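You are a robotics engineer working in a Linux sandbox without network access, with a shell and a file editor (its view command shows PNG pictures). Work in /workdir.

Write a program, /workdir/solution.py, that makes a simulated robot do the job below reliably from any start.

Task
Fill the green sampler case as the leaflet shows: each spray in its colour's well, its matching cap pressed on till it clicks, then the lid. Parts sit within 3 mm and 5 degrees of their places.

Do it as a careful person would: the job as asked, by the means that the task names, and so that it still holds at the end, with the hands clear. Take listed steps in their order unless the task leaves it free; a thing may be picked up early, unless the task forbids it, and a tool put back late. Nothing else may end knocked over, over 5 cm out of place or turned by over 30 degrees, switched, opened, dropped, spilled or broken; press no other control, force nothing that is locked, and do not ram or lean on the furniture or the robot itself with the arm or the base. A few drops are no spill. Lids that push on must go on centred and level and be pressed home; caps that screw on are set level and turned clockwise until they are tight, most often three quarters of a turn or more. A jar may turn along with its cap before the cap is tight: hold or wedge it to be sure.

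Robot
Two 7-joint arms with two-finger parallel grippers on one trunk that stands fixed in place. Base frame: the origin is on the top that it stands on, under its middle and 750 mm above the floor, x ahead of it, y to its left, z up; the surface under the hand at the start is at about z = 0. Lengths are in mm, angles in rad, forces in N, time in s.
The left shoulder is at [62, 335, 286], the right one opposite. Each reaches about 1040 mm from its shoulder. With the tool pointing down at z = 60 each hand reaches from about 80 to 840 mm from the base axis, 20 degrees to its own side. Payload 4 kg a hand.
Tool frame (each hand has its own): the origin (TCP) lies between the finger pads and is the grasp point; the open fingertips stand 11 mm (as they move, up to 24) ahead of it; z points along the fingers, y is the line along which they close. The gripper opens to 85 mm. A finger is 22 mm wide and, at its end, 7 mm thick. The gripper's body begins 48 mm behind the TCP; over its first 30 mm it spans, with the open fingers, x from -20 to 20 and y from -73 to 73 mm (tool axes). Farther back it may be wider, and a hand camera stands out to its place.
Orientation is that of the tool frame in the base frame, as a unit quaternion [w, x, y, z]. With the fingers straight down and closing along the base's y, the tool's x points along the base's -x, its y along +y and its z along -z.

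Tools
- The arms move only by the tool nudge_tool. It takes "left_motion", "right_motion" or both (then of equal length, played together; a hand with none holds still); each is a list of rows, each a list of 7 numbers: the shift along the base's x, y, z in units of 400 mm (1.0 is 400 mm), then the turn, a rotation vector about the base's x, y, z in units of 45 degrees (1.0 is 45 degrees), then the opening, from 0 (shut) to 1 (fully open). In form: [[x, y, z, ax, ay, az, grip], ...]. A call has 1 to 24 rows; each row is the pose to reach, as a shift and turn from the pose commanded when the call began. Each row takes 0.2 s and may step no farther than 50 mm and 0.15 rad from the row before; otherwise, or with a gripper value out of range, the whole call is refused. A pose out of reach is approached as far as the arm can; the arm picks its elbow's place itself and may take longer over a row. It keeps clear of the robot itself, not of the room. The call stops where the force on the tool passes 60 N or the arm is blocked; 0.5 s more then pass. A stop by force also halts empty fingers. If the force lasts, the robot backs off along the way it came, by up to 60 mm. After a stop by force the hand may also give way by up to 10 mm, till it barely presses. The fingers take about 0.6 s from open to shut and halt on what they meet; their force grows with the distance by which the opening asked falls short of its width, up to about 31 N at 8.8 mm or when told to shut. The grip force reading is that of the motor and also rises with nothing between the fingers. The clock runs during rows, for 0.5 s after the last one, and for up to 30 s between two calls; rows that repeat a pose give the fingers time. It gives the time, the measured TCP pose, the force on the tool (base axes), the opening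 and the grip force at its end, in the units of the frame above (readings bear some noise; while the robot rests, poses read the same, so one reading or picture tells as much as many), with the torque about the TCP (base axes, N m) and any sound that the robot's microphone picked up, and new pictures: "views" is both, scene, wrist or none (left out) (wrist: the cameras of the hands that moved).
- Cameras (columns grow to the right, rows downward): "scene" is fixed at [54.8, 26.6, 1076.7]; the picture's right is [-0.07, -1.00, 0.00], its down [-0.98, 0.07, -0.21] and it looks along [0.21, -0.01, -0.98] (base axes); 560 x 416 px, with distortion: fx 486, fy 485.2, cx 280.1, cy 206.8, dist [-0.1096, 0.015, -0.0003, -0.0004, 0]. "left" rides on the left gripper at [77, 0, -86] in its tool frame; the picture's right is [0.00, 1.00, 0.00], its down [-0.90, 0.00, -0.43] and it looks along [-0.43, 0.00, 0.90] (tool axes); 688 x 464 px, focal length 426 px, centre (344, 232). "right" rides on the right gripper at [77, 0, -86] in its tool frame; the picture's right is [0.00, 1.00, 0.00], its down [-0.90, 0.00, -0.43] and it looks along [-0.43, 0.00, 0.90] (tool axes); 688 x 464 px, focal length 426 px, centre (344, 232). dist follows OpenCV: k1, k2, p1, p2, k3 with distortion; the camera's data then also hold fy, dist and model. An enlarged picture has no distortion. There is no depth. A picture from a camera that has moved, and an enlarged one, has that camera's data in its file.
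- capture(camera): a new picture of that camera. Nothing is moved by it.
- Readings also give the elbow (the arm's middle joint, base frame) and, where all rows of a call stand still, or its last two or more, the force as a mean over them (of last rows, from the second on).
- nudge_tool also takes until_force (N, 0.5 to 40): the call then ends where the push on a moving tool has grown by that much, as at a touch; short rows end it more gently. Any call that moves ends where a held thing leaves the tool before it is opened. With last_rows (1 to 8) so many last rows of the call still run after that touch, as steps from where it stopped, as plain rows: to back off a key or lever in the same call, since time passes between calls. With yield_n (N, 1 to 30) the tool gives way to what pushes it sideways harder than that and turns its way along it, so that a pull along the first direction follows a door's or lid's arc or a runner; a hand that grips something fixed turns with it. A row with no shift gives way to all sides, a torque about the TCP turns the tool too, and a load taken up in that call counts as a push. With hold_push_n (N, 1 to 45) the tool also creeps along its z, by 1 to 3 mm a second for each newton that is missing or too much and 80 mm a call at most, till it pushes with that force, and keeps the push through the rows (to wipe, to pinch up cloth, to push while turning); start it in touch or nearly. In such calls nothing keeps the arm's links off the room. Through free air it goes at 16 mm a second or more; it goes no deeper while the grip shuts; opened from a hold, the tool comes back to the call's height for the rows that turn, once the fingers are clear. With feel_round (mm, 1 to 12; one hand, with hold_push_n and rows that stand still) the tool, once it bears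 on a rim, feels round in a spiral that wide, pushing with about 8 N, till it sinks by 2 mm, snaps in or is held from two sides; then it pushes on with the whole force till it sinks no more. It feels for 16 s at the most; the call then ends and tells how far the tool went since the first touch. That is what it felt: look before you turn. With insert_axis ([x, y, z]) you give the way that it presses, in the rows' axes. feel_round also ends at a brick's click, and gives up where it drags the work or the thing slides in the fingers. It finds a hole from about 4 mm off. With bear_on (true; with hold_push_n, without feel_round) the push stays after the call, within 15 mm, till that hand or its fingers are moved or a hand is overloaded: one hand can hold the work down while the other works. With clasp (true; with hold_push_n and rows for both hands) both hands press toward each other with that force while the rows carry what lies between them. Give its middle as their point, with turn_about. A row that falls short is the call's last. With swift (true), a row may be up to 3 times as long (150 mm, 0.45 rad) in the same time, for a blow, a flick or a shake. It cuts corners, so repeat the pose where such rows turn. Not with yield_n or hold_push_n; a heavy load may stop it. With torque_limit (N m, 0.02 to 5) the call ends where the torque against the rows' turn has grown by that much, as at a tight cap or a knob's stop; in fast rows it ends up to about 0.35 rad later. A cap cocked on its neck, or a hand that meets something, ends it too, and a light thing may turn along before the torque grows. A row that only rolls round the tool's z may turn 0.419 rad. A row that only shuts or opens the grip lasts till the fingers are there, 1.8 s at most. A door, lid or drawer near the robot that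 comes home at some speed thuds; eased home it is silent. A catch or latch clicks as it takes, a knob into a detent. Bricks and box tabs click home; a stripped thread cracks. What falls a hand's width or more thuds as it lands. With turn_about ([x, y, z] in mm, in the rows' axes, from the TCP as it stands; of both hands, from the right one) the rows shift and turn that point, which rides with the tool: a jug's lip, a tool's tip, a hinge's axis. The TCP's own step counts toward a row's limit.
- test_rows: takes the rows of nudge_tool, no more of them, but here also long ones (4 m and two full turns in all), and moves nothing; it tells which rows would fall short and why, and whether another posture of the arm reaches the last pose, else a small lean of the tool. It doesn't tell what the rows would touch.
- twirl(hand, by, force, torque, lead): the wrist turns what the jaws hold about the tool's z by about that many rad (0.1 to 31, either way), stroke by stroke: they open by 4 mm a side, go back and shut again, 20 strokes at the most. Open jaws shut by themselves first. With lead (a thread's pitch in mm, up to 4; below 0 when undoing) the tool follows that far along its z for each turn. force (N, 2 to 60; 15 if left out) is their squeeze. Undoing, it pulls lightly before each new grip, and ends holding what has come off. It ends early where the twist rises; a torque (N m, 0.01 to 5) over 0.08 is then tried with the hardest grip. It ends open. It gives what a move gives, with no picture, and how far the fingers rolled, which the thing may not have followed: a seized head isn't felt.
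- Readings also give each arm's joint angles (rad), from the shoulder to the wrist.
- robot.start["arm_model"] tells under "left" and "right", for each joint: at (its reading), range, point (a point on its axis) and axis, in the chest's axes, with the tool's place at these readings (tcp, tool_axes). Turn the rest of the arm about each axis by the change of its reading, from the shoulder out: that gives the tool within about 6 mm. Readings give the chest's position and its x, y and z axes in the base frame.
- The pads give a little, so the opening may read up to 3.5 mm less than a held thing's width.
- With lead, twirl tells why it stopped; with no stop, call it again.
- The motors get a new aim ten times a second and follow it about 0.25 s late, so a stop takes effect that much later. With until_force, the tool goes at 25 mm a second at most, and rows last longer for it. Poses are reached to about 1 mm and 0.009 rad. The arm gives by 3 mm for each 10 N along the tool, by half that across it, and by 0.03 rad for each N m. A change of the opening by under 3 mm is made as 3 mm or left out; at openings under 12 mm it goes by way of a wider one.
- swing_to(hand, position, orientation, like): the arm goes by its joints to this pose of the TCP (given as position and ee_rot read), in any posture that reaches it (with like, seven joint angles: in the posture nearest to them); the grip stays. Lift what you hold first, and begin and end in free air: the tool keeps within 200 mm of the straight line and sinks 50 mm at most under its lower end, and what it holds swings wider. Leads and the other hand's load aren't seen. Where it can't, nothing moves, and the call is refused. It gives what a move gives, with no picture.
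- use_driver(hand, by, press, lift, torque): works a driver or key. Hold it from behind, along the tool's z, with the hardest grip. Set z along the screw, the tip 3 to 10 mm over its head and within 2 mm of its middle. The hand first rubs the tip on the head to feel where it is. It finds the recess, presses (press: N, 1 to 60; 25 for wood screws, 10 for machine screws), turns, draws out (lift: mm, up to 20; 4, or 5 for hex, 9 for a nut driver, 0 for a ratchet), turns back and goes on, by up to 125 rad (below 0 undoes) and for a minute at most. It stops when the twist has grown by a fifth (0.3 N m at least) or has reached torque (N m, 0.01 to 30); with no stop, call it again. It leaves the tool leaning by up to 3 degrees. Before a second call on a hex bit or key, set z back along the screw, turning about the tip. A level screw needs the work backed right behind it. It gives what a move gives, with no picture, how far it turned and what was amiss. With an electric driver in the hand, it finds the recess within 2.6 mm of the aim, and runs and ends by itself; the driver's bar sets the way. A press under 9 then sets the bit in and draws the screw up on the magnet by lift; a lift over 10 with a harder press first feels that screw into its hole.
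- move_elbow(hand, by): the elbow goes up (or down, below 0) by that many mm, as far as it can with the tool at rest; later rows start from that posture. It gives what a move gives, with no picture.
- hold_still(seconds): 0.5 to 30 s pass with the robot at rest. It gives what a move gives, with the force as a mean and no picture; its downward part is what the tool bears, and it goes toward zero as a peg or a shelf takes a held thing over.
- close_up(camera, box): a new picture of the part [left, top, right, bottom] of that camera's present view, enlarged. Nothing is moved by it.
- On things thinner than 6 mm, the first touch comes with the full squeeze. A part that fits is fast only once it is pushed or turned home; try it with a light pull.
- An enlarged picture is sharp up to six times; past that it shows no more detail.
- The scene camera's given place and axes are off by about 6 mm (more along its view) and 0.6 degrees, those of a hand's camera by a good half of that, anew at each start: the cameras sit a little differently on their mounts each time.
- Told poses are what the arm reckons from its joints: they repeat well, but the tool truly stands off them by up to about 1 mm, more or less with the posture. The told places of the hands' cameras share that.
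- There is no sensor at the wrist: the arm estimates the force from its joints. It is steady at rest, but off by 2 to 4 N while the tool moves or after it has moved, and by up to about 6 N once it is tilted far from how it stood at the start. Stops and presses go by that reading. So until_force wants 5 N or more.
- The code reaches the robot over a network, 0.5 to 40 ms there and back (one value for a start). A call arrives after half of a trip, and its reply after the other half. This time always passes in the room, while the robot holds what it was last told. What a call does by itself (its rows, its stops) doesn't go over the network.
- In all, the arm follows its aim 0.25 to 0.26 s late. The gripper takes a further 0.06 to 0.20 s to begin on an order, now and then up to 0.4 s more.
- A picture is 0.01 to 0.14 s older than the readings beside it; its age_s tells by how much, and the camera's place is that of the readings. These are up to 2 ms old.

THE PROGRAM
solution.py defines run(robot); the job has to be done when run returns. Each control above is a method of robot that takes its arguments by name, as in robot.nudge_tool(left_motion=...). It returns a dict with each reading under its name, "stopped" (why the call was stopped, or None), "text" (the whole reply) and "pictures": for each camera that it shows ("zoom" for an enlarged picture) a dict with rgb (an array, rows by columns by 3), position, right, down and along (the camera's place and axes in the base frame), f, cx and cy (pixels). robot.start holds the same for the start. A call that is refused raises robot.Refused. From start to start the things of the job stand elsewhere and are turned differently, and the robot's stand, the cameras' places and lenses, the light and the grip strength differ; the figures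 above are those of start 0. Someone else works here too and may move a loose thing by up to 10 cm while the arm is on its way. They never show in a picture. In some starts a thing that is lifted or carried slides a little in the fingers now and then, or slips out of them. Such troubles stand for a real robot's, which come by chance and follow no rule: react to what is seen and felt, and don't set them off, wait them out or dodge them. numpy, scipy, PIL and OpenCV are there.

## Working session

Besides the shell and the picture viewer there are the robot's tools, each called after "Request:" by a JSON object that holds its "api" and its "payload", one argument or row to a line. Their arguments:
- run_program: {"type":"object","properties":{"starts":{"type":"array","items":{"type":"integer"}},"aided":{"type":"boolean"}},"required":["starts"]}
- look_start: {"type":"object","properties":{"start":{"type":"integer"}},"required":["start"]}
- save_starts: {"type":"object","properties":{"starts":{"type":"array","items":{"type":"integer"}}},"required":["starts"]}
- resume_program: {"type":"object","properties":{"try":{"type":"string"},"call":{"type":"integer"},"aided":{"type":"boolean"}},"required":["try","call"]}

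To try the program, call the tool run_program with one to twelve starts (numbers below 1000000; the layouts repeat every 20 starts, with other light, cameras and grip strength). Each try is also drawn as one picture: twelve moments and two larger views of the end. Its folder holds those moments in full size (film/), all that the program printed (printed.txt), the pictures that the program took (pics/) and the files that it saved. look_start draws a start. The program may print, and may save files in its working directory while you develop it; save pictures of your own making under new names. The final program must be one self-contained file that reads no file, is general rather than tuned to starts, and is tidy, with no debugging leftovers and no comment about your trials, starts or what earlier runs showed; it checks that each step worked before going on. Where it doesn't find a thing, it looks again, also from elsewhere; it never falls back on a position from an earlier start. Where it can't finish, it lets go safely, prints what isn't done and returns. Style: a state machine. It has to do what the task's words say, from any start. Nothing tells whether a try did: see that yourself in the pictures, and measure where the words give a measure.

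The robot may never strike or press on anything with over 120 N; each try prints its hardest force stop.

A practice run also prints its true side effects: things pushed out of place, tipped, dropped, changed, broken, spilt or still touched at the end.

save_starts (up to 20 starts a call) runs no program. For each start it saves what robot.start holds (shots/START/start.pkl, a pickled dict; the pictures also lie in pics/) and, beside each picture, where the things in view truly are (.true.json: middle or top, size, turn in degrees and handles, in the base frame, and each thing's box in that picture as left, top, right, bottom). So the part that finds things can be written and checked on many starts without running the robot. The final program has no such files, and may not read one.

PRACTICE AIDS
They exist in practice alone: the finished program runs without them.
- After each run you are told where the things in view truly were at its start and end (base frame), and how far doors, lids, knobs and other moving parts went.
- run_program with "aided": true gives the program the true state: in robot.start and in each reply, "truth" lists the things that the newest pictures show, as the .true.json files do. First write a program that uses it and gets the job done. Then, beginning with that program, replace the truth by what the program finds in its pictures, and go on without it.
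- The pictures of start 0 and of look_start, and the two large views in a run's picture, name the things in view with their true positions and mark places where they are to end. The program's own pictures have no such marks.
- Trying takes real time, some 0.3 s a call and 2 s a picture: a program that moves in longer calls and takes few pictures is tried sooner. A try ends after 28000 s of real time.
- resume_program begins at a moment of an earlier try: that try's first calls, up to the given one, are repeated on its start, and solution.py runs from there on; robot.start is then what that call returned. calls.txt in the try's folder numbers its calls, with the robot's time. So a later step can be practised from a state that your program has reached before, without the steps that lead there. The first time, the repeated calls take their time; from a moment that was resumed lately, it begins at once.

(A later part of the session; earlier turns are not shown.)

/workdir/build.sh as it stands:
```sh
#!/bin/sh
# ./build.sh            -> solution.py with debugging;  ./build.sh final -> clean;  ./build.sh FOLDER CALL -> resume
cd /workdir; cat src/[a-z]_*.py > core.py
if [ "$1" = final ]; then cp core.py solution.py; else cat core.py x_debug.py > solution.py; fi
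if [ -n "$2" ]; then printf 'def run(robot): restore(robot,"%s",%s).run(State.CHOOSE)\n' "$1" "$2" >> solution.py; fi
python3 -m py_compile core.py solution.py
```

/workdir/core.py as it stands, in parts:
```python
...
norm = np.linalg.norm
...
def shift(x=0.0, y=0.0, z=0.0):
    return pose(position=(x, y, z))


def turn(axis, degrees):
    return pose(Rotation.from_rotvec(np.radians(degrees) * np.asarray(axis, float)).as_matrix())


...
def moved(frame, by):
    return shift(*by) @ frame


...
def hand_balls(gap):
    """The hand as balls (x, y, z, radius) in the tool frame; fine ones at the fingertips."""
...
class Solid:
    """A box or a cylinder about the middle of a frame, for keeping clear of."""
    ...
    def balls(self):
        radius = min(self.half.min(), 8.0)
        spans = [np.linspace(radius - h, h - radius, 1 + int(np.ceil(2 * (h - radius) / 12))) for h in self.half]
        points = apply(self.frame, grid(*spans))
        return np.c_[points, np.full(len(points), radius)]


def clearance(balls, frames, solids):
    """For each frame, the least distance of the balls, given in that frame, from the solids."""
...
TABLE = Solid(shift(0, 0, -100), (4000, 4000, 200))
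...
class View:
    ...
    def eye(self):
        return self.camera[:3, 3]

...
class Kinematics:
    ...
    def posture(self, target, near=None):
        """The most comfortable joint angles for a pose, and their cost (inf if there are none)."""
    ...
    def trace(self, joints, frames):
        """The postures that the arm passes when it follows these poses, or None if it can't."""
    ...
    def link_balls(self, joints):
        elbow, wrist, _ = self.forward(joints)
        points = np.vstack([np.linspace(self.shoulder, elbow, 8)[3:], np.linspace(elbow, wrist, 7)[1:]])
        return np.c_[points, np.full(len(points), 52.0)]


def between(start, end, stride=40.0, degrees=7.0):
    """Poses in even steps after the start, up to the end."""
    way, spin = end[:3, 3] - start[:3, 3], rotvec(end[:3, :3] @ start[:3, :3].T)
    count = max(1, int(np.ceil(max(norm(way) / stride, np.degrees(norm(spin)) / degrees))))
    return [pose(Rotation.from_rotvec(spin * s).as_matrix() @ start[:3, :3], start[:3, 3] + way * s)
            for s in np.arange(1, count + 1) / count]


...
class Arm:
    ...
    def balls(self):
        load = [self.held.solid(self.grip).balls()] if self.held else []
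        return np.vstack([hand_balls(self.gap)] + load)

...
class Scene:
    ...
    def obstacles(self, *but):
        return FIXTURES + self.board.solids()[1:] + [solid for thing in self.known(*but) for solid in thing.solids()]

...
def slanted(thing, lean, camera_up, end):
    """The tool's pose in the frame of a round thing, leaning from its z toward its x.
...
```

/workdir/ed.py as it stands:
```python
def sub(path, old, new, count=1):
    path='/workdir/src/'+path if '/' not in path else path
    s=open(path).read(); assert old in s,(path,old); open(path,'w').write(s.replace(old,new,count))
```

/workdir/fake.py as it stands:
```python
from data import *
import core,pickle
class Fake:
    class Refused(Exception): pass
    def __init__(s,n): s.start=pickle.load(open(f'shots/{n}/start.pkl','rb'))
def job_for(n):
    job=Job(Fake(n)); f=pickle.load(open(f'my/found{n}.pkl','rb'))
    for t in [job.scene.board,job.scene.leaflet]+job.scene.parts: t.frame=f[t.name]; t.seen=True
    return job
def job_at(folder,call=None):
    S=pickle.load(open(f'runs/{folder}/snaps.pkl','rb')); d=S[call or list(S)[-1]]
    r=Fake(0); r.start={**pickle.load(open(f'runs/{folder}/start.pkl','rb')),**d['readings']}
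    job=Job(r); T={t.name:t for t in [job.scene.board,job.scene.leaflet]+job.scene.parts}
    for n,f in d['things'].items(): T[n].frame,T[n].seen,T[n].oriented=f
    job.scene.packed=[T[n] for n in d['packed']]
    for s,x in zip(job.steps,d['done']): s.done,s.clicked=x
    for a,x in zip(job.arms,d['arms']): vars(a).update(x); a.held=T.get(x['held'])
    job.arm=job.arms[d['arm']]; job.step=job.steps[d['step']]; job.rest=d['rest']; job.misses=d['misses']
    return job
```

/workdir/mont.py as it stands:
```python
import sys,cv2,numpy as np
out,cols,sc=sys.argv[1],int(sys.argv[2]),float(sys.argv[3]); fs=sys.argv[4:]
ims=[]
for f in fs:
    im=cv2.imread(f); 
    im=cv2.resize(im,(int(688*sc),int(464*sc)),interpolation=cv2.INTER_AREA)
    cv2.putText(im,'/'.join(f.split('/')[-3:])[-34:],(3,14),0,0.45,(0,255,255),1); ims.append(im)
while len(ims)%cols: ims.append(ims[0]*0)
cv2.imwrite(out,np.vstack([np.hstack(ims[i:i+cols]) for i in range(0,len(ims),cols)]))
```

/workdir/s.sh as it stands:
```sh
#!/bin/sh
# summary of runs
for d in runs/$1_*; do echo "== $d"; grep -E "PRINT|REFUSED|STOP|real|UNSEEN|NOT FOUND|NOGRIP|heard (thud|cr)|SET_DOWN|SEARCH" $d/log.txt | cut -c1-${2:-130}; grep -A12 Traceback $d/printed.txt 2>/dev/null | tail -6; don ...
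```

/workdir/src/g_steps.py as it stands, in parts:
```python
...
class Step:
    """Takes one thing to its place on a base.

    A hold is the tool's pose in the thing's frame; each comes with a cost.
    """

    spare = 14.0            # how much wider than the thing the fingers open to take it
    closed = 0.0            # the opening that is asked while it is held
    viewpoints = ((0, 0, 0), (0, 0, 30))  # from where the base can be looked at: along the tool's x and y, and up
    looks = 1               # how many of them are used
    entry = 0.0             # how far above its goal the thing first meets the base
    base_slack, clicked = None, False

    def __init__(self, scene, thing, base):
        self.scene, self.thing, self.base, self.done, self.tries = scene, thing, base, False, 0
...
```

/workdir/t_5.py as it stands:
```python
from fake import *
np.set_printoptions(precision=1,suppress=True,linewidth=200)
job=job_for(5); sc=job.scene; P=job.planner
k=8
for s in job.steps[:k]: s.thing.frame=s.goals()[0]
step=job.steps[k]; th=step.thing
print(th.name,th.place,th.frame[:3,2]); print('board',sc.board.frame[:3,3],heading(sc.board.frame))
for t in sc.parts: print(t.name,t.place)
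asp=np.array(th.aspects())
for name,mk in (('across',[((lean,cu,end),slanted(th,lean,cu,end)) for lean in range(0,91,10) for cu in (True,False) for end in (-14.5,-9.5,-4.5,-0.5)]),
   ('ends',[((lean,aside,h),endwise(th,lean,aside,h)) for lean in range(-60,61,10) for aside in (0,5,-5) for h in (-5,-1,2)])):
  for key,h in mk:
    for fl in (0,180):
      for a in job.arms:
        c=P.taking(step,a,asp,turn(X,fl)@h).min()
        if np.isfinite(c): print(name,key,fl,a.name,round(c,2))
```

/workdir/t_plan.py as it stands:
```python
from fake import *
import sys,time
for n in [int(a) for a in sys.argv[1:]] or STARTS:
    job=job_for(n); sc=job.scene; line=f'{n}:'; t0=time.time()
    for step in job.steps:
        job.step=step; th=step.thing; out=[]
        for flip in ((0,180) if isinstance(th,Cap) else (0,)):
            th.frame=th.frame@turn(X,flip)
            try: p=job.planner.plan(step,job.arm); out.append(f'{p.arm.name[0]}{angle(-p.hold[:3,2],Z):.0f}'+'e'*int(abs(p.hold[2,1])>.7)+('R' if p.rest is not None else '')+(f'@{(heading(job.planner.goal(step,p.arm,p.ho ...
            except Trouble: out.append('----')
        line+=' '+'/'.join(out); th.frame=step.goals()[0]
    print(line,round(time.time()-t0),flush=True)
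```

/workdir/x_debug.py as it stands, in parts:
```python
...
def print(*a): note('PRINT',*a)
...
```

```bash
cd /workdir && cat >> t_5.py <<'E'
arm=job.arms[1]; obs=sc.obstacles(th)
def diag(frame,gap,closed):
    shut=hand_balls(closed); balls=np.vstack([hand_balls(gap),shut]); shut[:,3]+=8*(shut[:,3]>5); balls[:,3]+=4*(balls[:,3]>=10)
    fl=clearance(np.vstack([balls,shut]),frame,[TABLE,Solid(sc.board.frame,sc.board.size+(6,6,0))])[0]
    ob=[clearance(balls,shift(z=z)@frame,obs)[0] for z in (0,8,20,40,70)]
    j,c=arm.model.posture(frame)
    tr=bool(np.isfinite(c) and arm.model.trace(j,between(frame,moved(frame,110*Z))))
    lk=clearance(arm.model.link_balls(j),np.eye(4),obs+[TABLE])[0]
    return round(fl,1),round(min(ob),1),round(c,1),tr,round(lk),round(norm(frame[:3,3]-arm.model.lengths[2]*frame[:3,2]-arm.model.shoulder))
for lean in (30,40,50,60,70,80,90):
  for cu in (True,False):
    for fl in (0,180):
      f=asp[0]@turn(X,fl)@slanted(th,lean,cu,-9.5); print(lean,cu,fl,f[:3,2],diag(f,31,17))
print(arm.model.lengths,arm.model.limits)
E
python3 t_5.py | tail -38
```

```text
purple cap [ 132.1 -354.9    8.5]
blue cap [ 311.6 -185.    17.4]
orange cap [ 272.8 -222.1   17.4]
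30 True 0 [ 0.7 -0.5 -0.5] (np.float64(0.5), np.float64(-65.9), np.float64(inf), False, 60, 242)
30 True 180 [-0.7  0.5 -0.5] (np.float64(-3.7), np.float64(15.6), np.float64(0.3), True, 60, 372)
30 False 0 [ 0.7 -0.5 -0.5] (np.float64(-26.3), np.float64(-65.9), np.float64(inf), False, 60, 242)
30 False 180 [-0.7  0.5 -0.5] (np.float64(-26.5), np.float64(15.6), np.float64(0.0), True, 60, 372)
40 True 0 [ 0.6 -0.4 -0.6] (np.float64(1.4), np.float64(-64.8), np.float64(inf), False, 60, 195)
40 True 180 [-0.6  0.4 -0.6] (np.float64(-3.7), np.float64(15.6), np.float64(0.4), True, 60, 330)
40 False 0 [ 0.6 -0.4 -0.6] (np.float64(-0.5), np.float64(-64.8), np.float64(inf), False, 60, 195)
40 False 180 [-0.6  0.4 -0.6] (np.float64(-3.7), np.float64(15.6), np.float64(0.2), True, 60, 330)
50 True 0 [ 0.5 -0.4 -0.8] (np.float64(1.3), np.float64(-67.5), np.float64(inf), False, 41, 147)
50 True 180 [-0.5  0.4 -0.8] (np.float64(-3.7), np.float64(15.6), np.float64(0.9), True, 60, 286)
50 False 0 [ 0.5 -0.4 -0.8] (np.float64(1.3), np.float64(-67.5), np.float64(inf), False, 41, 147)
50 False 180 [-0.5  0.4 -0.8] (np.float64(-3.7), np.float64(15.6), np.float64(0.8), True, 59, 286)
60 True 0 [ 0.4 -0.3 -0.9] (np.float64(0.3), np.float64(-73.5), np.float64(inf), False, -150, 100)
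60 True 180 [-0.4  0.3 -0.9] (np.float64(-4.1), np.float64(-7.1), np.float64(inf), False, 57, 239)
60 False 0 [ 0.4 -0.3 -0.9] (np.float64(0.3), np.float64(-73.5), np.float64(inf), False, -150, 100)
60 False 180 [-0.4  0.3 -0.9] (np.float64(-4.1), np.float64(15.6), np.float64(inf), False, 57, 239)
70 True 0 [ 0.3 -0.2 -0.9] (np.float64(-0.7), np.float64(-73.3), np.float64(inf), False, -150, 61)
70 True 180 [-0.3  0.2 -0.9] (np.float64(-3.5), np.float64(-31.8), np.float64(inf), False, 56, 190)
70 False 0 [ 0.3 -0.2 -0.9] (np.float64(-0.7), np.float64(-73.3), np.float64(inf), False, -150, 61)
70 False 180 [-0.3  0.2 -0.9] (np.float64(-3.5), np.float64(9.8), np.float64(inf), False, 56, 190)
80 True 0 [ 0.1 -0.1 -1. ] (np.float64(-3.3), np.float64(-76.2), np.float64(inf), False, -150, 54)
80 True 180 [-0.1  0.1 -1. ] (np.float64(-3.6), np.float64(-52.9), np.float64(inf), False, 33, 140)
80 False 0 [ 0.1 -0.1 -1. ] (np.float64(-3.3), np.float64(-76.2), np.float64(inf), False, -150, 54)
80 False 180 [-0.1  0.1 -1. ] (np.float64(-3.6), np.float64(-12.4), np.float64(inf), False, 33, 140)
90 True 0 [-0.  0. -1.] (np.float64(-3.5), np.float64(-36.5), np.float64(inf), False, -150, 88)
90 True 180 [-0.  0. -1.] (np.float64(-4.7), np.float64(-62.3), np.float64(inf), False, -150, 91)
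90 False 0 [-0.  0. -1.] (np.float64(-3.5), np.float64(-64.4), np.float64(inf), False, -150, 88)
90 False 180 [-0.  0. -1.] (np.float64(-4.7), np.float64(-33.7), np.float64(inf), False, -150, 91)
[420.8 314.3 309.5] [[-3.1  3.1]
 [-2.2  2.2]
 [-3.1  3.1]
 [ 0.   2.5]
 [-3.1  3.1]
 [-2.   2. ]
 [-3.1  3.1]]
```

```bash
cd /workdir && python3 - <<'E'
from ed import sub
sub('g_steps.py',"    spare = 14.0            #","    spare = 9.0             #")
E
./build.sh && (python3 t_plan.py 0 1 2 3 4 5 6 7 8 9 > my/p1.txt & python3 t_plan.py 10 11 12 13 14 15 16 17 18 19 > my/p2.txt; wait; cat my/p1.txt my/p2.txt)
```

```text
0: l0 l15 l15 l15 l15 l15 l52@220/l90R r35@0/r25@0 r52@280/r122R r130R/r35@0 l90R/l42@0 l0 19
1: l0 r0 r0 l15 r0 r0 l90R/l90R r130R/r42@0 l90R/l52@80 r90eR/r90eR r42@20/l90R r0 20
2: l0 l15 l15 l15 l15 l15 l90R/r25@160 l70R/l110R l90eR/l90eR l42@0/l90R r90eR/r90eR r0 23
3: l0 r0 r0 l15 r0 r0 l90eR/l90eR r90eR/r90eR r35@0/r35@0 r35@0/r25@0 l90R/l90R r0 22
4: l0 r0 l15 l15 l30 r0 r42@180/l90R l52@80/r35@0 l122R/l58R l42@280/l90R r122R/r35@10 r0 19
5: l0 r0 r0 r0 r0 r0 l90R/l90R l90eR/l90eR r130R/r50R l42@80/l90R l90R/l90R r0 21
6: l0 l15 l30 l0 l15 l15 l90eR/l90eR r90R/r35@0 r90R/r42@80 l42@0/r52@80 r130R/r50R r0 23
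7: l0 l15 l15 l15 l15 l15 l42@210/r90R l42@0/l90R l90R/l90R l90R/r42@280 l90R/l52@30 r0 22
8: l0 r0 r0 l15 r0 r0 r52@240/r52@240 l90R/l90R l25@0/l155R l42@0/l90R l90R/l52@350 r0 21
9: l0 l15 l15 l15 l15 l15 l52@210/l90R l90R/r35@0 r42@280/l90R l35@0/r25@0 l42@30/l90R l0 19Traceback (most recent call last):
  File "/workdir/t_plan.py", line 4, in <module>
    job=job_for(n); sc=job.scene; line=f'{n}:'; t0=time.time()
  File "/workdir/fake.py", line 7, in job_for
    job=Job(Fake(n)); f=pickle.load(open(f'my/found{n}.pkl','rb'))
                                    ~~~~^^^^^^^^^^^^^^^^^^^^^^^^^
FileNotFoundError: [Errno 2] No such file or directory: 'my/found10.pkl'
```

```bash
cd /workdir && (python3 t_plan.py 11 12 13 14 > my/p1.txt & python3 t_plan.py 15 16 17 18 19 > my/p2.txt; wait; cat my/p1.txt my/p2.txt)
```

```text
11: l0 r0 r0 l15 r0 r0 l90R/l90R l90R/l90R r0R/r130R r122R/r35@0 l52@290/l90R l0 26
12: l0 l15 l15 l15 l15 l15 l42@160/l42@160 l42@0/r130R l90R/l90R r90R/r90R l90eR/l90eR r0 23
13: l0 l15 l30 l15 l30 l15 l42@210/l90R l90eR/l90eR r90R/l42@0 l122R/l52@80 r42@300/l90R r0 21
14: l0 l15 l15 l15 l15 l15 l52@180/r42@130 r42@280/r122R l0R/l155R r90eR/r90eR l90R/l52@20 r0 23
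15: l0 r0 l30 r0 r0 r0 r52@200/l90R l110R/l70R l90R/l90R l52@280/l90R l25@180/r130R r0 22
16: l0 r0 l30 l15 r0 r0 l52@220/r42@180 l42@80/l90R r122R/r58R l42@80/r25@350 r90eR/r90eR r0 18
17: l0 l15 l15 l15 l30 r0 r42@180/l90R r90R/r35@0 l42@80/r90R r130R/r50R l42@80/r25@0 r0 20
18: l0 l15 l15 l15 l15 l15 l42@200/l90R l42@0/r35@0 r35@0/l90R l90eR/l90eR r42@310/r35@320 r0 21
19: l0 r0 l30 l15 l30 l15 l52@120/r35@200 l90R/l90R l52@280/r35@0 l90R/l90R l42@330/r42@30 r0 19
```

Request:
{"api": "run_program", "payload": {
  "starts": [3,5,8,10,11,14,15,6],
  "aided": true
}}

```text
start 3: the program ran to its end; ended at 844 s after 454 calls; force stops 0; side effects: none; picture: runs/037_start3/film.png
truly, at the start (base frame, mm): sampler case middle [298.0, -45.0, 25.0], turned -134.0 degrees; foam insert middle [398.0, 310.0, 32.0], turned -67.0 degrees; sampler lid middle [364.0, -235.0, 44.0], turned -90.0 degrees; yellow sample spray middle [223.0, 156.0, 44.0], turned -90.0 degrees; pink sample spray middle [223.0, 300.0, 44.0], turned -90.0 degrees; purple sample spray middle [223.0, 108.0, 44.0], turned -90.0 degrees; blue sample spray middle [223.0, 252.0, 44.0], turned -90.0 degrees; orange sample spray middle [223.0, 204.0, 44.0], turned -90.0 degrees; pink spray cap middle [428.0, -292.0, 9.0], turned -79.0 degrees; orange spray cap middle [283.0, -212.0, 18.0], turned -60.0 degrees; sampler leaflet middle [572.0, -37.0, 133.0], turned -94.0 degrees; sampler kit board middle [281.0, 0.0, 11.0], turned -90.0 degrees
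truly, at the end (base frame, mm): sampler case middle [294.0, -44.0, 25.0], turned -134.0 degrees; foam insert middle [294.0, -43.0, 35.0], turned -134.0 degrees; sampler lid middle [294.0, -43.0, 76.0], turned 46.0 degrees; yellow sample spray middle [339.0, 3.0, 67.0], turned 121.0 degrees; pink sample spray middle [316.0, -20.0, 67.0], turned 19.0 degrees; purple sample spray middle [295.0, -43.0, 67.0], turned -77.0 degrees; blue sample spray middle [272.0, -66.0, 67.0], turned 23.0 degrees; orange sample spray middle [250.0, -90.0, 67.0], turned 140.0 degrees; yellow spray cap middle [339.0, 3.0, 95.0], turned 70.0 degrees; pink spray cap middle [316.0, -20.0, 95.0], turned 160.0 degrees; purple spray cap middle [295.0, -43.0, 95.0], turned -58.0 degrees; blue spray cap middle [272.0, -66.0, 95.0], turned -39.0 degrees; orange spray cap middle [250.0, -90.0, 95.0], turned -129.0 degrees

start 5: the program ran to its end; ended at 748 s after 414 calls; force stops 0; side effects: none; picture: runs/037_start5/film.png
truly, at the start (base frame, mm): sampler case middle [212.0, 40.0, 25.0], turned 170.0 degrees; foam insert middle [320.0, 254.0, 32.0], turned -89.0 degrees; sampler lid middle [418.0, -268.0, 44.0], turned 2.0 degrees; yellow sample spray middle [223.0, 156.0, 44.0], turned -90.0 degrees; pink sample spray middle [223.0, 300.0, 44.0], turned -90.0 degrees; purple sample spray middle [223.0, 108.0, 44.0], turned -90.0 degrees; blue sample spray middle [223.0, 252.0, 44.0], turned -90.0 degrees; orange sample spray middle [223.0, 204.0, 44.0], turned -90.0 degrees; yellow spray cap middle [256.0, -291.0, 17.0], turned 87.0 degrees; pink spray cap middle [133.0, -193.0, 9.0], turned -137.0 degrees; purple spray cap middle [132.0, -354.0, 8.0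], turned -125.0 degrees; blue spray cap middle [311.0, -184.0, 17.0], turned 79.0 degrees; orange spray cap middle [273.0, -221.0, 17.0], turned 45.0 degrees; sampler leaflet middle [555.0, 58.0, 133.0], turned -86.0 degrees; sampler kit board middle [281.0, 0.0, 11.0], turned -90.0 degrees
truly, at the end (base frame, mm): sampler case middle [216.0, 41.0, 25.0], turned 170.0 degrees; foam insert middle [217.0, 42.0, 35.0], turned -10.0 degrees; sampler lid middle [217.0, 42.0, 76.0], turned 170.0 degrees; yellow sample spray middle [155.0, 54.0, 67.0], turned 166.0 degrees; pink sample spray middle [186.0, 48.0, 67.0], turned -38.0 degrees; purple sample spray middle [218.0, 42.0, 67.0], turned -160.0 degrees; blue sample spray middle [249.0, 36.0, 67.0], turned -171.0 degrees; orange sample spray middle [281.0, 30.0, 67.0], turned 70.0 degrees; yellow spray cap middle [155.0, 54.0, 95.0], turned 75.0 degrees; pink spray cap middle [186.0, 48.0, 95.0], turned 13.0 degrees; purple spray cap middle [218.0, 42.0, 95.0], turned 66.0 degrees; blue spray cap middle [249.0, 36.0, 95.0], turned 5.0 degrees; orange spray cap middle [281.0, 30.0, 95.0], turned 5.0 degrees

start 8: the program ran to its end; ended at 655 s after 350 calls; force stops 0; side effects: none; picture: runs/037_start8/film.png
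truly, at the start (base frame, mm): sampler case middle [318.0, -37.0, 25.0], turned 77.0 degrees; foam insert middle [322.0, 292.0, 32.0], turned 142.0 degrees; sampler lid middle [361.0, -236.0, 44.0], turned -90.0 degrees; yellow sample spray middle [220.0, 155.0, 44.0], turned -90.0 degrees; pink sample spray middle [219.0, 299.0, 44.0], turned -90.0 degrees; purple sample spray middle [220.0, 107.0, 44.0], turned -90.0 degrees; blue sample spray middle [219.0, 251.0, 44.0], turned -90.0 degrees; orange sample spray middle [220.0, 203.0, 44.0], turned -90.0 degrees; yellow spray cap middle [300.0, 136.0, 18.0], turned -162.0 degrees; pink spray cap middle [273.0, -279.0, 18.0], turned -12.0 degrees; purple spray cap middle [125.0, -289.0, 11.0], turned -156.0 degrees; blue spray cap middle [182.0, -270.0, 18.0], turned 58.0 degrees; orange spray cap middle [198.0, -149.0, 18.0], turned 165.0 degrees; sampler leaflet middle [559.0, -61.0, 133.0], turned -84.0 degrees; sampler kit board middle [278.0, -1.0, 11.0], turned -90.0 degrees
truly, at the end (base frame, mm): sampler case middle [319.0, -35.0, 25.0], turned 77.0 degrees; foam insert middle [320.0, -35.0, 35.0], turned 77.0 degrees; sampler lid middle [361.0, -236.0, 44.0], turned -90.0 degrees; yellow sample spray middle [306.0, -98.0, 67.0], turned 88.0 degrees; pink sample spray middle [313.0, -65.0, 67.0], turned 59.0 degrees; purple sample spray middle [320.0, -34.0, 67.0], turned 152.0 degrees; blue sample spray middle [327.0, -3.0, 67.0], turned -97.0 degrees; orange sample spray middle [334.0, 28.0, 67.0], turned 155.0 degrees; yellow spray cap middle [306.0, -98.0, 95.0], turned -178.0 degrees; pink spray cap middle [313.0, -65.0, 95.0], turned 62.0 degrees; purple spray cap middle [299.0, -272.0,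 18.0], turned -130.0 degrees; blue spray cap middle [180.0, -269.0, 18.0], turned 148.0 degrees; orange spray cap middle [198.0, -152.0, 18.0], turned -104.0 degrees

start 10: the program ran to its end; ended at 845 s after 460 calls; force stops 0; side effects: none; picture: runs/037_start10/film.png
truly, at the start (base frame, mm): sampler case middle [252.0, 52.0, 25.0], turned 128.0 degrees; foam insert middle [423.0, 191.0, 32.0], turned 109.0 degrees; sampler lid middle [407.0, -166.0, 44.0], turned -91.0 degrees; yellow sample spray middle [275.0, 228.0, 44.0], turned -91.0 degrees; pink sample spray middle [277.0, 372.0, 44.0], turned -91.0 degrees; purple sample spray middle [274.0, 180.0, 44.0], turned -91.0 degrees; blue sample spray middle [276.0, 324.0, 44.0], turned -91.0 degrees; orange sample spray middle [275.0, 276.0, 44.0], turned -91.0 degrees; yellow spray cap middle [239.0, -142.0, 18.0], turned 18.0 degrees; pink spray cap middle [224.0, -102.0, 18.0], turned -119.0 degrees; purple spray cap middle [308.0, -64.0, 18.0], turned -72.0 degrees; blue spray cap middle [338.0, -235.0, 18.0], turned 9.0 degrees; orange spray cap middle [307.0, -181.0, 18.0], turned 51.0 degrees; sampler leaflet middle [622.0, -43.0, 133.0], turned -92.0 degrees; sampler kit board middle [329.0, 71.0, 11.0], turned -91.0 degrees
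truly, at the end (base frame, mm): sampler case middle [256.0, 54.0, 25.0], turned 128.0 degrees; foam insert middle [257.0, 54.0, 35.0], turned 128.0 degrees; sampler lid middle [257.0, 53.0, 76.0], turned -52.0 degrees; yellow sample spray middle [297.0, 3.0, 67.0], turned -33.0 degrees; pink sample spray middle [276.0, 29.0, 67.0], turned 83.0 degrees; purple sample spray middle [258.0, 54.0, 67.0], turned -5.0 degrees; blue sample spray middle [238.0, 80.0, 67.0], turned -157.0 degrees; orange sample spray middle [219.0, 104.0, 67.0], turned 49.0 degrees; yellow spray cap middle [297.0, 3.0, 95.0], turned -38.0 degrees; pink spray cap middle [276.0, 29.0, 95.0], turned 113.0 degrees; purple spray cap middle [258.0, 54.0, 95.0], turned 112.0 degrees; blue spray cap middle [238.0, 80.0, 95.0], turned 152.0 degrees; orange spray cap middle [219.0, 104.0, 95.0], turned 73.0 degrees

start 11: the program ran to its end; ended at 830 s after 459 calls; force stops 0; side effects: none; picture: runs/037_start11/film.png
truly, at the start (base frame, mm): sampler case middle [317.0, -2.0, 25.0], turned -56.0 degrees; foam insert middle [324.0, 225.0, 32.0], turned 132.0 degrees; sampler lid middle [335.0, -222.0, 44.0], turned 16.0 degrees; yellow sample spray middle [223.0, 156.0, 44.0], turned -90.0 degrees; pink sample spray middle [223.0, 300.0, 44.0], turned -90.0 degrees; purple sample spray middle [223.0, 108.0, 44.0], turned -90.0 degrees; blue sample spray middle [223.0, 252.0, 44.0], turned -90.0 degrees; orange sample spray middle [223.0, 204.0, 44.0], turned -90.0 degrees; yellow spray cap middle [216.0, -316.0, 18.0], turned 74.0 degrees; pink spray cap middle [186.0, -264.0, 18.0], turned 59.0 degrees; purple spray cap middle [426.0, -297.0, 11.0], turned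 12.0 degrees; blue spray cap middle [322.0, -359.0, 9.0], turned -59.0 degrees; orange spray cap middle [221.0, -116.0, 18.0], turned 82.0 degrees; sampler leaflet middle [551.0, -89.0, 133.0], turned -90.0 degrees; sampler kit board middle [281.0, 0.0, 11.0], turned -90.0 degrees
truly, at the end (base frame, mm): sampler case middle [321.0, 1.0, 25.0], turned -56.0 degrees; foam insert middle [322.0, 1.0, 35.0], turned 124.0 degrees; sampler lid middle [322.0, 0.0, 76.0], turned 124.0 degrees; yellow sample spray middle [358.0, -52.0, 67.0], turned -152.0 degrees; pink sample spray middle [340.0, -26.0, 67.0], turned 85.0 degrees; purple sample spray middle [322.0, 2.0, 67.0], turned -153.0 degrees; blue sample spray middle [304.0, 28.0, 67.0], turned 101.0 degrees; orange sample spray middle [286.0, 54.0, 67.0], turned -140.0 degrees; yellow spray cap middle [358.0, -52.0, 95.0], turned -35.0 degrees; pink spray cap middle [340.0, -26.0, 95.0], turned -123.0 degrees; purple spray cap middle [322.0, 2.0, 95.0], turned -11.0 degrees; blue spray cap middle [304.0, 28.0, 95.0], turned 148.0 degrees; orange spray cap middle [286.0, 54.0, 95.0], turned 101.0 degrees

start 14: the program ran to its end; ended at 848 s after 460 calls; force stops 0; side effects: none; picture: runs/037_start14/film.png
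truly, at the start (base frame, mm): sampler case middle [382.0, 42.0, 25.0], turned -132.0 degrees; foam insert middle [394.0, 206.0, 32.0], turned 144.0 degrees; sampler lid middle [405.0, -209.0, 44.0], turned -74.0 degrees; yellow sample spray middle [274.0, 200.0, 44.0], turned -90.0 degrees; pink sample spray middle [274.0, 344.0, 44.0], turned -90.0 degrees; purple sample spray middle [274.0, 152.0, 44.0], turned -90.0 degrees; blue sample spray middle [274.0, 296.0, 44.0], turned -90.0 degrees; orange sample spray middle [274.0, 248.0, 44.0], turned -90.0 degrees; yellow spray cap middle [250.0, -140.0, 18.0], turned -48.0 degrees; pink spray cap middle [233.0, -322.0, 9.0], turned 1.0 degrees; purple spray cap middle [186.0, -113.0, 11.0], turned 135.0 degrees; blue spray cap middle [185.0, -221.0, 8.0], turned 175.0 degrees; orange spray cap middle [318.0, -175.0, 18.0], turned 11.0 degrees; sampler leaflet middle [607.0, 32.0, 133.0], turned -87.0 degrees; sampler kit board middle [331.0, 44.0, 11.0], turned -90.0 degrees
truly, at the end (base frame, mm): sampler case middle [388.0, 52.0, 25.0], turned -132.0 degrees; foam insert middle [388.0, 53.0, 35.0], turned 48.0 degrees; sampler lid middle [389.0, 53.0, 76.0], turned 48.0 degrees; yellow sample spray middle [346.0, 6.0, 67.0], turned -11.0 degrees; pink sample spray middle [367.0, 29.0, 67.0], turned -56.0 degrees; purple sample spray middle [389.0, 54.0, 67.0], turned 50.0 degrees; blue sample spray middle [410.0, 77.0, 67.0], turned -49.0 degrees; orange sample spray middle [432.0, 101.0, 67.0], turned -22.0 degrees; yellow spray cap middle [346.0, 6.0, 95.0], turned -146.0 degrees; pink spray cap middle [367.0, 29.0, 95.0], turned 62.0 degrees; purple spray cap middle [389.0, 54.0, 95.0], turned 124.0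 degrees; blue spray cap middle [410.0, 77.0, 95.0], turned 33.0 degrees; orange spray cap middle [432.0, 101.0, 95.0], turned 53.0 degrees

start 15: the program ran to its end; ended at 814 s after 448 calls; force stops 0; side effects: none; picture: runs/037_start15/film.png
truly, at the start (base frame, mm): sampler case middle [223.0, 21.0, 25.0], turned 136.0 degrees; foam insert middle [351.0, 231.0, 32.0], turned 94.0 degrees; sampler lid middle [364.0, -205.0, 44.0], turned -91.0 degrees; yellow sample spray middle [229.0, 188.0, 44.0], turned -91.0 degrees; pink sample spray middle [231.0, 332.0, 44.0], turned -91.0 degrees; purple sample spray middle [229.0, 140.0, 44.0], turned -91.0 degrees; blue sample spray middle [231.0, 284.0, 44.0], turned -91.0 degrees; orange sample spray middle [230.0, 236.0, 44.0], turned -91.0 degrees; yellow spray cap middle [214.0, -168.0, 18.0], turned 20.0 degrees; pink spray cap middle [299.0, -303.0, 18.0], turned 17.0 degrees; purple spray cap middle [257.0, -111.0, 18.0], turned 6.0 degrees; blue spray cap middle [173.0, -117.0, 18.0], turned -108.0 degrees; orange spray cap middle [125.0, -277.0, 11.0], turned 161.0 degrees; sampler leaflet middle [548.0, -16.0, 133.0], turned -90.0 degrees; sampler kit board middle [285.0, 31.0, 11.0], turned -91.0 degrees
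truly, at the end (base frame, mm): sampler case middle [219.0, 19.0, 25.0], turned 135.0 degrees; foam insert middle [218.0, 19.0, 35.0], turned 135.0 degrees; sampler lid middle [218.0, 19.0, 76.0], turned 135.0 degrees; yellow sample spray middle [263.0, -26.0, 67.0], turned 166.0 degrees; pink sample spray middle [240.0, -3.0, 67.0], turned 115.0 degrees; purple sample spray middle [217.0, 20.0, 67.0], turned -160.0 degrees; blue sample spray middle [195.0, 42.0, 67.0], turned -59.0 degrees; orange sample spray middle [172.0, 65.0, 67.0], turned -149.0 degrees; yellow spray cap middle [263.0, -26.0, 95.0], turned -20.0 degrees; pink spray cap middle [240.0, -3.0, 95.0], turned 141.0 degrees; purple spray cap middle [217.0, 20.0, 95.0], turned 151.0 degrees; blue spray cap middle [195.0, 42.0, 95.0], turned 41.0 degrees; orange spray cap middle [172.0, 65.0, 95.0], turned -99.0 degrees

start 6: the program ran to its end; ended at 754 s after 419 calls; force stops 0; side effects: none; picture: runs/037_start6/film.png
truly, at the start (base frame, mm): sampler case middle [378.0, 52.0, 25.0], turned 93.0 degrees; foam insert middle [406.0, 319.0, 32.0], turned 99.0 degrees; sampler lid middle [384.0, -212.0, 44.0], turned -94.0 degrees; yellow sample spray middle [271.0, 160.0, 44.0], turned -89.0 degrees; pink sample spray middle [269.0, 304.0, 44.0], turned -89.0 degrees; purple sample spray middle [272.0, 112.0, 44.0], turned -89.0 degrees; blue sample spray middle [270.0, 256.0, 44.0], turned -89.0 degrees; orange sample spray middle [270.0, 208.0, 44.0], turned -89.0 degrees; yellow spray cap middle [182.0, -126.0, 8.0], turned -163.0 degrees; pink spray cap middle [326.0, -379.0, 8.0], turned -13.0 degrees; purple spray cap middle [452.0, -319.0, 18.0], turned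 90.0 degrees; blue spray cap middle [264.0, -263.0, 18.0], turned -40.0 degrees; orange spray cap middle [391.0, -347.0, 8.0], turned -123.0 degrees; sampler leaflet middle [593.0, 89.0, 133.0], turned -88.0 degrees; sampler kit board middle [332.0, 5.0, 11.0], turned -89.0 degrees
truly, at the end (base frame, mm): sampler case middle [376.0, 57.0, 25.0], turned 94.0 degrees; foam insert middle [375.0, 58.0, 35.0], turned 94.0 degrees; sampler lid middle [375.0, 59.0, 76.0], turned 93.0 degrees; yellow sample spray middle [380.0, -5.0, 67.0], turned 85.0 degrees; pink sample spray middle [378.0, 26.0, 67.0], turned -54.0 degrees; purple sample spray middle [375.0, 57.0, 67.0], turned -131.0 degrees; blue sample spray middle [374.0, 89.0, 67.0], turned -12.0 degrees; orange sample spray middle [372.0, 123.0, 67.0], turned 45.0 degrees; yellow spray cap middle [380.0, -5.0, 95.0], turned -12.0 degrees; pink spray cap middle [378.0, 26.0, 95.0], turned 54.0 degrees; purple spray cap middle [375.0, 57.0, 95.0], turned 108.0 degrees; blue spray cap middle [374.0, 89.0, 95.0], turned 78.0 degrees; orange spray cap middle [372.0, 123.0, 95.0], turned -171.0 degrees
```

```bash
cd /workdir && ./s.sh 037 150
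```

```text
== runs/037_start10
306 SET_DOWN yellow cap #177
403 SET_DOWN pink cap #226
505 SET_DOWN purple cap #278
605 SET_DOWN blue cap #330
682 PRINT Trouble: the blue cap did not go home.
726 SET_DOWN orange cap #397
840 real time 1335.34
845 PRINT The sampler case is filled and closed.
== runs/037_start11
318 SET_DOWN yellow cap #184
415 SET_DOWN pink cap #237
503 SET_DOWN purple cap #287
606 SET_DOWN blue cap #340
645 REFUSED swing_to was refused: it found no way there; nothing moved [0.38, 0.51, -0.22, 1.54, 2.35, -1.18, -1.28] [0.77, 0.71, -0.27, 1.37, 1.53, 0
647 REFUSED swing_to was refused: it found no way there; nothing moved [0.56, 0.61, -0.26, 1.46, 1.94, -0.46, -0.8] [0.77, 0.71, -0.27, 1.37, 1.53, 0.
702 SET_DOWN orange cap #391
820 real time 1309.07
830 PRINT The sampler case is filled and closed.
== runs/037_start14
318 REFUSED swing_to was refused: it found no way there; nothing moved [0.87, 0.28, -0.41, 2.39, 1.95, 0.36, -2.24] [1.19, 0.81, -0.39, 1.64, 0.82, 1.
318 REFUSED swing_to was refused: it found no way there; nothing moved [0.87, 0.28, -0.41, 2.39, 1.95, 0.36, -2.24] [1.03, 0.54, -0.4, 2.02, 1.38, 0.9
380 SET_DOWN pink cap #216
489 SET_DOWN purple cap #271
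549 REFUSED swing_to was refused: it found no way there; nothing moved [0.58, 0.55, -0.44, 1.81, -1.77, -0.74, -0.06] [0.42, 0.56, -0.46, 1.59, -1.31,
552 REFUSED swing_to was refused: it found no way there; nothing moved [0.36, 0.58, -0.53, 1.6, -1.38, 0.01, -0.38] [0.1, 0.58, -0.45, 1.16, -0.35, 1.
614 SET_DOWN blue cap #332
718 SET_DOWN orange cap #386
837 real time 1334.58
848 PRINT The sampler case is filled and closed.
== runs/037_start15
64   UNSEEN insert 0.00 -0.50 [0. 0. 0. 0. 0. 0.] err [46.9 86.6 -1.4] k000
64 PRINT Trouble: the insert is not where it was.
66 SEARCH insert #26
320 SET_DOWN yellow cap #188
397 SET_DOWN pink cap #232
499 SET_DOWN purple cap #285
611 REFUSED swing_to was refused: it found no way there; nothing moved [-2.13, -0.74, -1.99, 2.12, -1.13, 1.78, -0.23] [-1.1, -0.11, -1.28, 2.19, -1.0
613 REFUSED swing_to was refused: it found no way there; nothing moved [-1.68, -0.42, -1.63, 2.14, -1.03, 1.58, -0.32] [-1.1, -0.11, -1.28, 2.19, -1.0
663   UNSEEN orange cap 0.50 0.72 [-0.2  0.3  0.  -0.   0.  -0. ] err [-0.6 -0.6 -0. ] k092
663 PRINT Trouble: the orange cap is not where it was.
666 SEARCH orange cap #372
688 SET_DOWN orange cap #386
807 real time 1303.23
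814 PRINT The sampler case is filled and closed.
== runs/037_start3
301 SET_DOWN yellow cap #176
387 SET_DOWN pink cap #225
501 REFUSED swing_to was refused: it found no way there; nothing moved [-1.3, 0.7, -0.75, 2.28, -0.24, 1.03, 2.49] [-0.15, 0.4, -0.6, 2.2, -0.53, 0.81
570 PRINT Trouble: the right arm stopped short (out of reach).
595 SET_DOWN blue cap #323
631 REFUSED swing_to was refused: it found no way there; nothing moved [0.44, 1.12, -1.04, 1.33, 0.28, 1.72, 2.2] [-0.25, 0.33, -0.51, 2.23, -0.63, 1.
682   UNSEEN orange cap 0.00 -0.02 [0. 0. 0. 0. 0. 0.] err [ 88.3 -30.4  -0.8] k090
682 PRINT Trouble: the orange cap is not where it was.
684 SEARCH orange cap #370
715 SET_DOWN orange cap #385
840 real time 1316.53
844 PRINT The sampler case is filled and closed.
== runs/037_start5
314 SET_DOWN yellow cap #183
405 SET_DOWN pink cap #232
502   UNSEEN purple cap 0.00 -0.02 [0. 0. 0. 0. 0. 0.] err [-59.2  27.2  -1.1] k069
502 PRINT Trouble: the purple cap is not where it was.
505 SEARCH purple cap #280
662   UNSEEN orange spray 0.36 0.63 [ 1.1  0.3  0.8 -0.1 -0.9  0. ] err [ 0.6  0.6 -0.9] k092
662 PRINT Trouble: the orange spray is not where it was.
663 SEARCH orange cap #367
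740 real time 1183.42
748 PRINT The sampler case is filled and closed.
== runs/037_start6
302 SET_DOWN yellow cap #174
387   UNSEEN pink cap 0.00 -0.02 [0. 0. 0. 0. 0. 0.] err [74.1 31.4 -1. ] k056
387 PRINT Trouble: the pink cap is not where it was.
390 SEARCH pink cap #220
585   NOGRIP 0.00 0 [0. 0. 0. 0. 0. 0.] 16.30 err [ 0.5 -1.  -1.6] k084
585 PRINT Trouble: the orange cap sits badly in the fingers.
590   NOGRIP 0.00 0 [0. 0. 0. 0. 0. 0.] 16.30 err [ 0.5 -0.9 -1.6] k085
590 PRINT Trouble: the orange cap sits badly in the fingers.
595 SET_DOWN orange cap #331
652 PRINT Trouble: the orange cap did not go home.
669 PRINT Trouble: the orange cap did not go home.
743 real time 1282.98
754 PRINT The sampler case is filled and closed.
== runs/037_start8
372 SET_DOWN pink cap #210
426 REFUSED swing_to was refused: it found no way there; nothing moved [0.86, 0.55, -0.39, 1.8, -1.67, -0.79, 0.36] [0.76, 0.57, -0.4, 1.68, -0.97, 0.
483   UNSEEN purple cap 0.17 0.44 [-2.6  0.   0.  -0.   0.  -0.6] err [-3.7 -1.1 -2.4] k064
483 PRINT Trouble: the purple cap is not where it was.
484 SEARCH purple cap #265
510   UNSEEN purple cap 0.51 0.74 [-1.1 -0.  -0.5 -0.  -0.1  0.4] err [ 0.3 -0.4 -1. ] k068
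510 PRINT Trouble: the purple cap is not where it was.
513 SEARCH purple cap #277
528   UNSEEN purple cap 0.46 0.73 [-0.1  0.1 -0.1 -0.  -0.   0. ] err [ 0.7 -0.5 -0.1] k070
528 PRINT Trouble: the purple cap is not where it was.
530 SEARCH purple cap #284
532   UNSEEN purple cap 0.47 0.71 [-0.2 -0.  -0.  -0.  -0.  -0. ] err [ 0.7 -0.6 -0.1] k072
532 PRINT Trouble: the purple cap is not where it was.
534 SEARCH purple cap #289
536   UNSEEN purple cap 0.47 0.71 [-0.1 -0.4 -0.  -0.  -0.   0. ] err [ 0.8 -0.9 -0.1] k074
536 PRINT Trouble: the purple cap is not where it was.
538 SEARCH purple cap #294
546   UNSEEN purple cap 0.47 0.73 [-0.   0.1  0.   0.   0.  -0. ] err [ 0.6 -0.8 -0. ] k076
546 PRINT Trouble: the purple cap is not where it was.
548 SEARCH purple cap #301
562   UNSEEN purple cap 0.49 0.70 [-1.  -0.  -0.8 -0.  -0.1  0.1] err [ 0.5 -0.5 -1.2] k080
562 PRINT Trouble: the purple cap is not where it was.
565 SEARCH purple cap #311
579   UNSEEN purple cap 0.48 0.73 [-0.  -0.1 -0.  -0.  -0.   0. ] err [ 0.8 -1.   0. ] k082
579 PRINT Trouble: the purple cap is not where it was.
582 SEARCH purple cap #318
621 SET_DOWN purple cap #335
622 REFUSED swing_to was refused: it found no way there; nothing moved [0.69, 0.52, 0.16, 2.0, 0.08, 1.48, 0.15] [1.57, 0.64, 0.88, 1.69, 0.05, 1.49, 
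627 heard thud
627 STOP stopped (right hand): the held thing left the tool; the commanded pose is now the measured one
627 PRINT Trouble: the right arm's swing stopped short (stopped (right hand): the held thing left the tool; the commanded pose is now the measured one
627 real time 1007.54
628 SET_DOWN purple cap #338
642   UNSEEN purple cap 0.00 -0.02 [0. 0. 0. 0. 0. 0.] err [-59.   32.    7.5] k088
655 PRINT Not in place: purple cap, blue cap, orange cap, lid.
```

```bash
cd /workdir && python3 mont.py my/m.png 3 0.75 runs/037_start8/k064*.jpg runs/037_start8/k068*.jpg runs/037_start8/k072*.jpg runs/037_start15/k092*.jpg runs/037_start5/k09[23]*.jpg runs/037_start6/k084*.jpg runs/037_start8/k076*.jpg runs/037_start8/k080*.jpg && sed -n '/^4[1-9][0-9] /,$p' runs/037_start8/log.txt | cut -c1-150 | head -90
```

```text
414   see pink cap 1.00 1.57 [ 0.  -0.4 -0.2  0.   0.  -0.2] err [-0.1  1.7 -0.6] k057
420   grip 0.97 61 [ 0.5 -0.1  0.3 -0.1 -0.4  0.2] 16.40 err [0.4 1.2 0.5] k058
420 PLACE pink cap #233
426 REFUSED swing_to was refused: it found no way there; nothing moved [0.86, 0.55, -0.39, 1.8, -1.67, -0.79, 0.36] [0.76, 0.57, -0.4, 1.68, -0.97, 0.
440   see pink spray 0.92 1.55 [ 0.4 -0.7 -0.8 -1.  -0.2  0. ] err [ 0.6 -0.3  0.3] k059 k060
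443   grip 1.00 62 [-0.1  0.  -2.   0.1  0.4 -0.1] 16.40 err [-0.2  0.2  0.4] k061
454 heard snap
454   felt 20 h -1.40
455   seat True [ 0.8 -0.1 -0.7 -0.3  0.6  0.2] [ 3.3 -0.1 12.9]
458 VERIFY pink cap #254
458   see pink cap 1.00 1.52 [  0.4   0.4   1.1  -0.1   2.8 179.7] err [0.3 0.7 0.6] k062
458 INSPECT purple cap #255
468   see purple cap 0.57 0.89 [ 2.2 -0.4  0.  -0.   0.1  0.8] err [-1.2 -1.1 -2.5] k063
468   bore 0.12 [ 1.   0.1 -0. ]
468 PICK purple cap #259
468   plan left lean 42 1.98  cpu 1
483   UNSEEN purple cap 0.17 0.44 [-2.6  0.   0.  -0.   0.  -0.6] err [-3.7 -1.1 -2.4] k064
483 PRINT Trouble: the purple cap is not where it was.
483 RECOVER purple cap #263
484 SEARCH purple cap #265
484   seek purple cap True 1.43 [ 125.4 -289.6   11. ] err [ 0.4 -0.6 -0. ] k065
484 INSPECT purple cap #266
487   see purple cap 0.46 0.75 [ 0.  -0.3 -0.  -0.  -0.   0. ] err [ 0.4 -0.9 -0. ] k066
487   bore 1.00 [-0. -0. -1.]
487 PICK purple cap #268
487   plan left lean 155 1.26 rest [200.    0.   17.5] [-0.5 -0.9  0. ] cpu 2
504   see purple cap 0.54 0.83 [ 1.1  0.3 -0.3  0.   0.2 -0.6] err [ 1.4 -0.4 -0.5] k067
510   UNSEEN purple cap 0.51 0.74 [-1.1 -0.  -0.5 -0.  -0.1  0.4] err [ 0.3 -0.4 -1. ] k068
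510 PRINT Trouble: the purple cap is not where it was.
510 RECOVER purple cap #275
513 SEARCH purple cap #277
513   seek purple cap True 1.22 [ 125.8 -289.6   10.9] err [ 0.8 -0.6 -0.1] k069
513 INSPECT purple cap #278
528   UNSEEN purple cap 0.46 0.73 [-0.1  0.1 -0.1 -0.  -0.   0. ] err [ 0.7 -0.5 -0.1] k070
528 PRINT Trouble: the purple cap is not where it was.
528 RECOVER purple cap #282
530 SEARCH purple cap #284
530   seek purple cap True 1.10 [ 125.9 -289.6   10.9] err [ 0.9 -0.6 -0.1] k071
530 INSPECT purple cap #285
532   UNSEEN purple cap 0.47 0.71 [-0.2 -0.  -0.  -0.  -0.  -0. ] err [ 0.7 -0.6 -0.1] k072
532 PRINT Trouble: the purple cap is not where it was.
532 RECOVER purple cap #287
534 SEARCH purple cap #289
534   seek purple cap True 1.13 [ 125.8 -289.5   10.9] err [ 0.8 -0.5 -0.1] k073
534 INSPECT purple cap #290
536   UNSEEN purple cap 0.47 0.71 [-0.1 -0.4 -0.  -0.  -0.   0. ] err [ 0.8 -0.9 -0.1] k074
536 PRINT Trouble: the purple cap is not where it was.
536 RECOVER purple cap #292
538 SEARCH purple cap #294
538   seek purple cap True 1.11 [ 125.7 -289.9   10.9] err [ 0.7 -0.9 -0.1] k075
538 INSPECT purple cap #295
546   UNSEEN purple cap 0.47 0.73 [-0.   0.1  0.   0.   0.  -0. ] err [ 0.6 -0.8 -0. ] k076
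546 PRINT Trouble: the purple cap is not where it was.
546 RECOVER purple cap #299
548 SEARCH purple cap #301
548   seek purple cap True 0.97 [ 125.5 -289.8   10.9] err [ 0.5 -0.8 -0.1] k077
548 INSPECT purple cap #302
550   see purple cap 0.47 0.78 [ 0.3  0.2  0.   0.   0.  -0. ] err [ 0.8 -0.6 -0.1] k078
550   bore 1.00 [-0.  0. -1.]
550 PICK purple cap #304
550   plan left lean 155 1.76 rest [200.    0.   17.5] [-0.5 -0.9  0. ] cpu 2
556   see purple cap 0.58 0.87 [ 0.5  0.4 -0.2 -0.   0.1  0.1] err [ 1.5 -0.5 -0.4] k079
562   UNSEEN purple cap 0.49 0.70 [-1.  -0.  -0.8 -0.  -0.1  0.1] err [ 0.5 -0.5 -1.2] k080
562 PRINT Trouble: the purple cap is not where it was.
562 RECOVER purple cap #309
565 SEARCH purple cap #311
565   seek purple cap True 1.36 [ 125.8 -289.9   11. ] err [ 0.8 -0.9  0. ] k081
565 INSPECT purple cap #312
579   UNSEEN purple cap 0.48 0.73 [-0.  -0.1 -0.  -0.  -0.   0. ] err [ 0.8 -1.   0. ] k082
579 PRINT Trouble: the purple cap is not where it was.
579 RECOVER purple cap #316
582 SEARCH purple cap #318
582   seek purple cap True 1.10 [ 125.4 -289.9   11. ] err [ 0.4 -0.9 -0. ] k083
582 INSPECT purple cap #319
600   see purple cap 0.48 0.77 [ 1.6  0.4  0.1 -0.   0.  -0. ] err [ 2.  -0.5  0. ] k084
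600   bore 1.00 [ 0. -0. -1.]
600 PICK purple cap #325
600   plan right lean 130 1.76 rest [200.  -40.   17.5] [-0. -1.  0.] cpu 2
611   see purple cap 0.87 1.23 [-1.7 -1.5 -0.3 -0.2 -0.3  0.1] err [ 0.3 -1.6 -0.4] k085
616   see purple cap 0.45 0.94 [-6.1 -4.7 -0.1  0.1  0.1  0. ] err [-5.8 -6.3 -0.5] k086
621   grip 1.00 56 [ 5.5 -0.  -7.8 -0.  -0.4  0. ] 16.40 err [0.9 0.2 0.3] k087
621 SET_DOWN purple cap #335
622 REFUSED swing_to was refused: it found no way there; nothing moved [0.69, 0.52, 0.16, 2.0, 0.08, 1.48, 0.15] [1.57, 0.64, 0.88, 1.69, 0.05, 1.49, 
627 heard thud
627 STOP stopped (right hand): the held thing left the tool; the commanded pose is now the measured one
627 PRINT Trouble: the right arm's swing stopped short (stopped (right hand): the held thing left the tool; the commanded pose is now the measured one
627 GIVE_UP purple cap #337
627 real time 1007.54
628 SET_DOWN purple cap #338
642   UNSEEN purple cap 0.00 -0.02 [0. 0. 0. 0. 0. 0.] err [-59.   32.    7.5] k088
```

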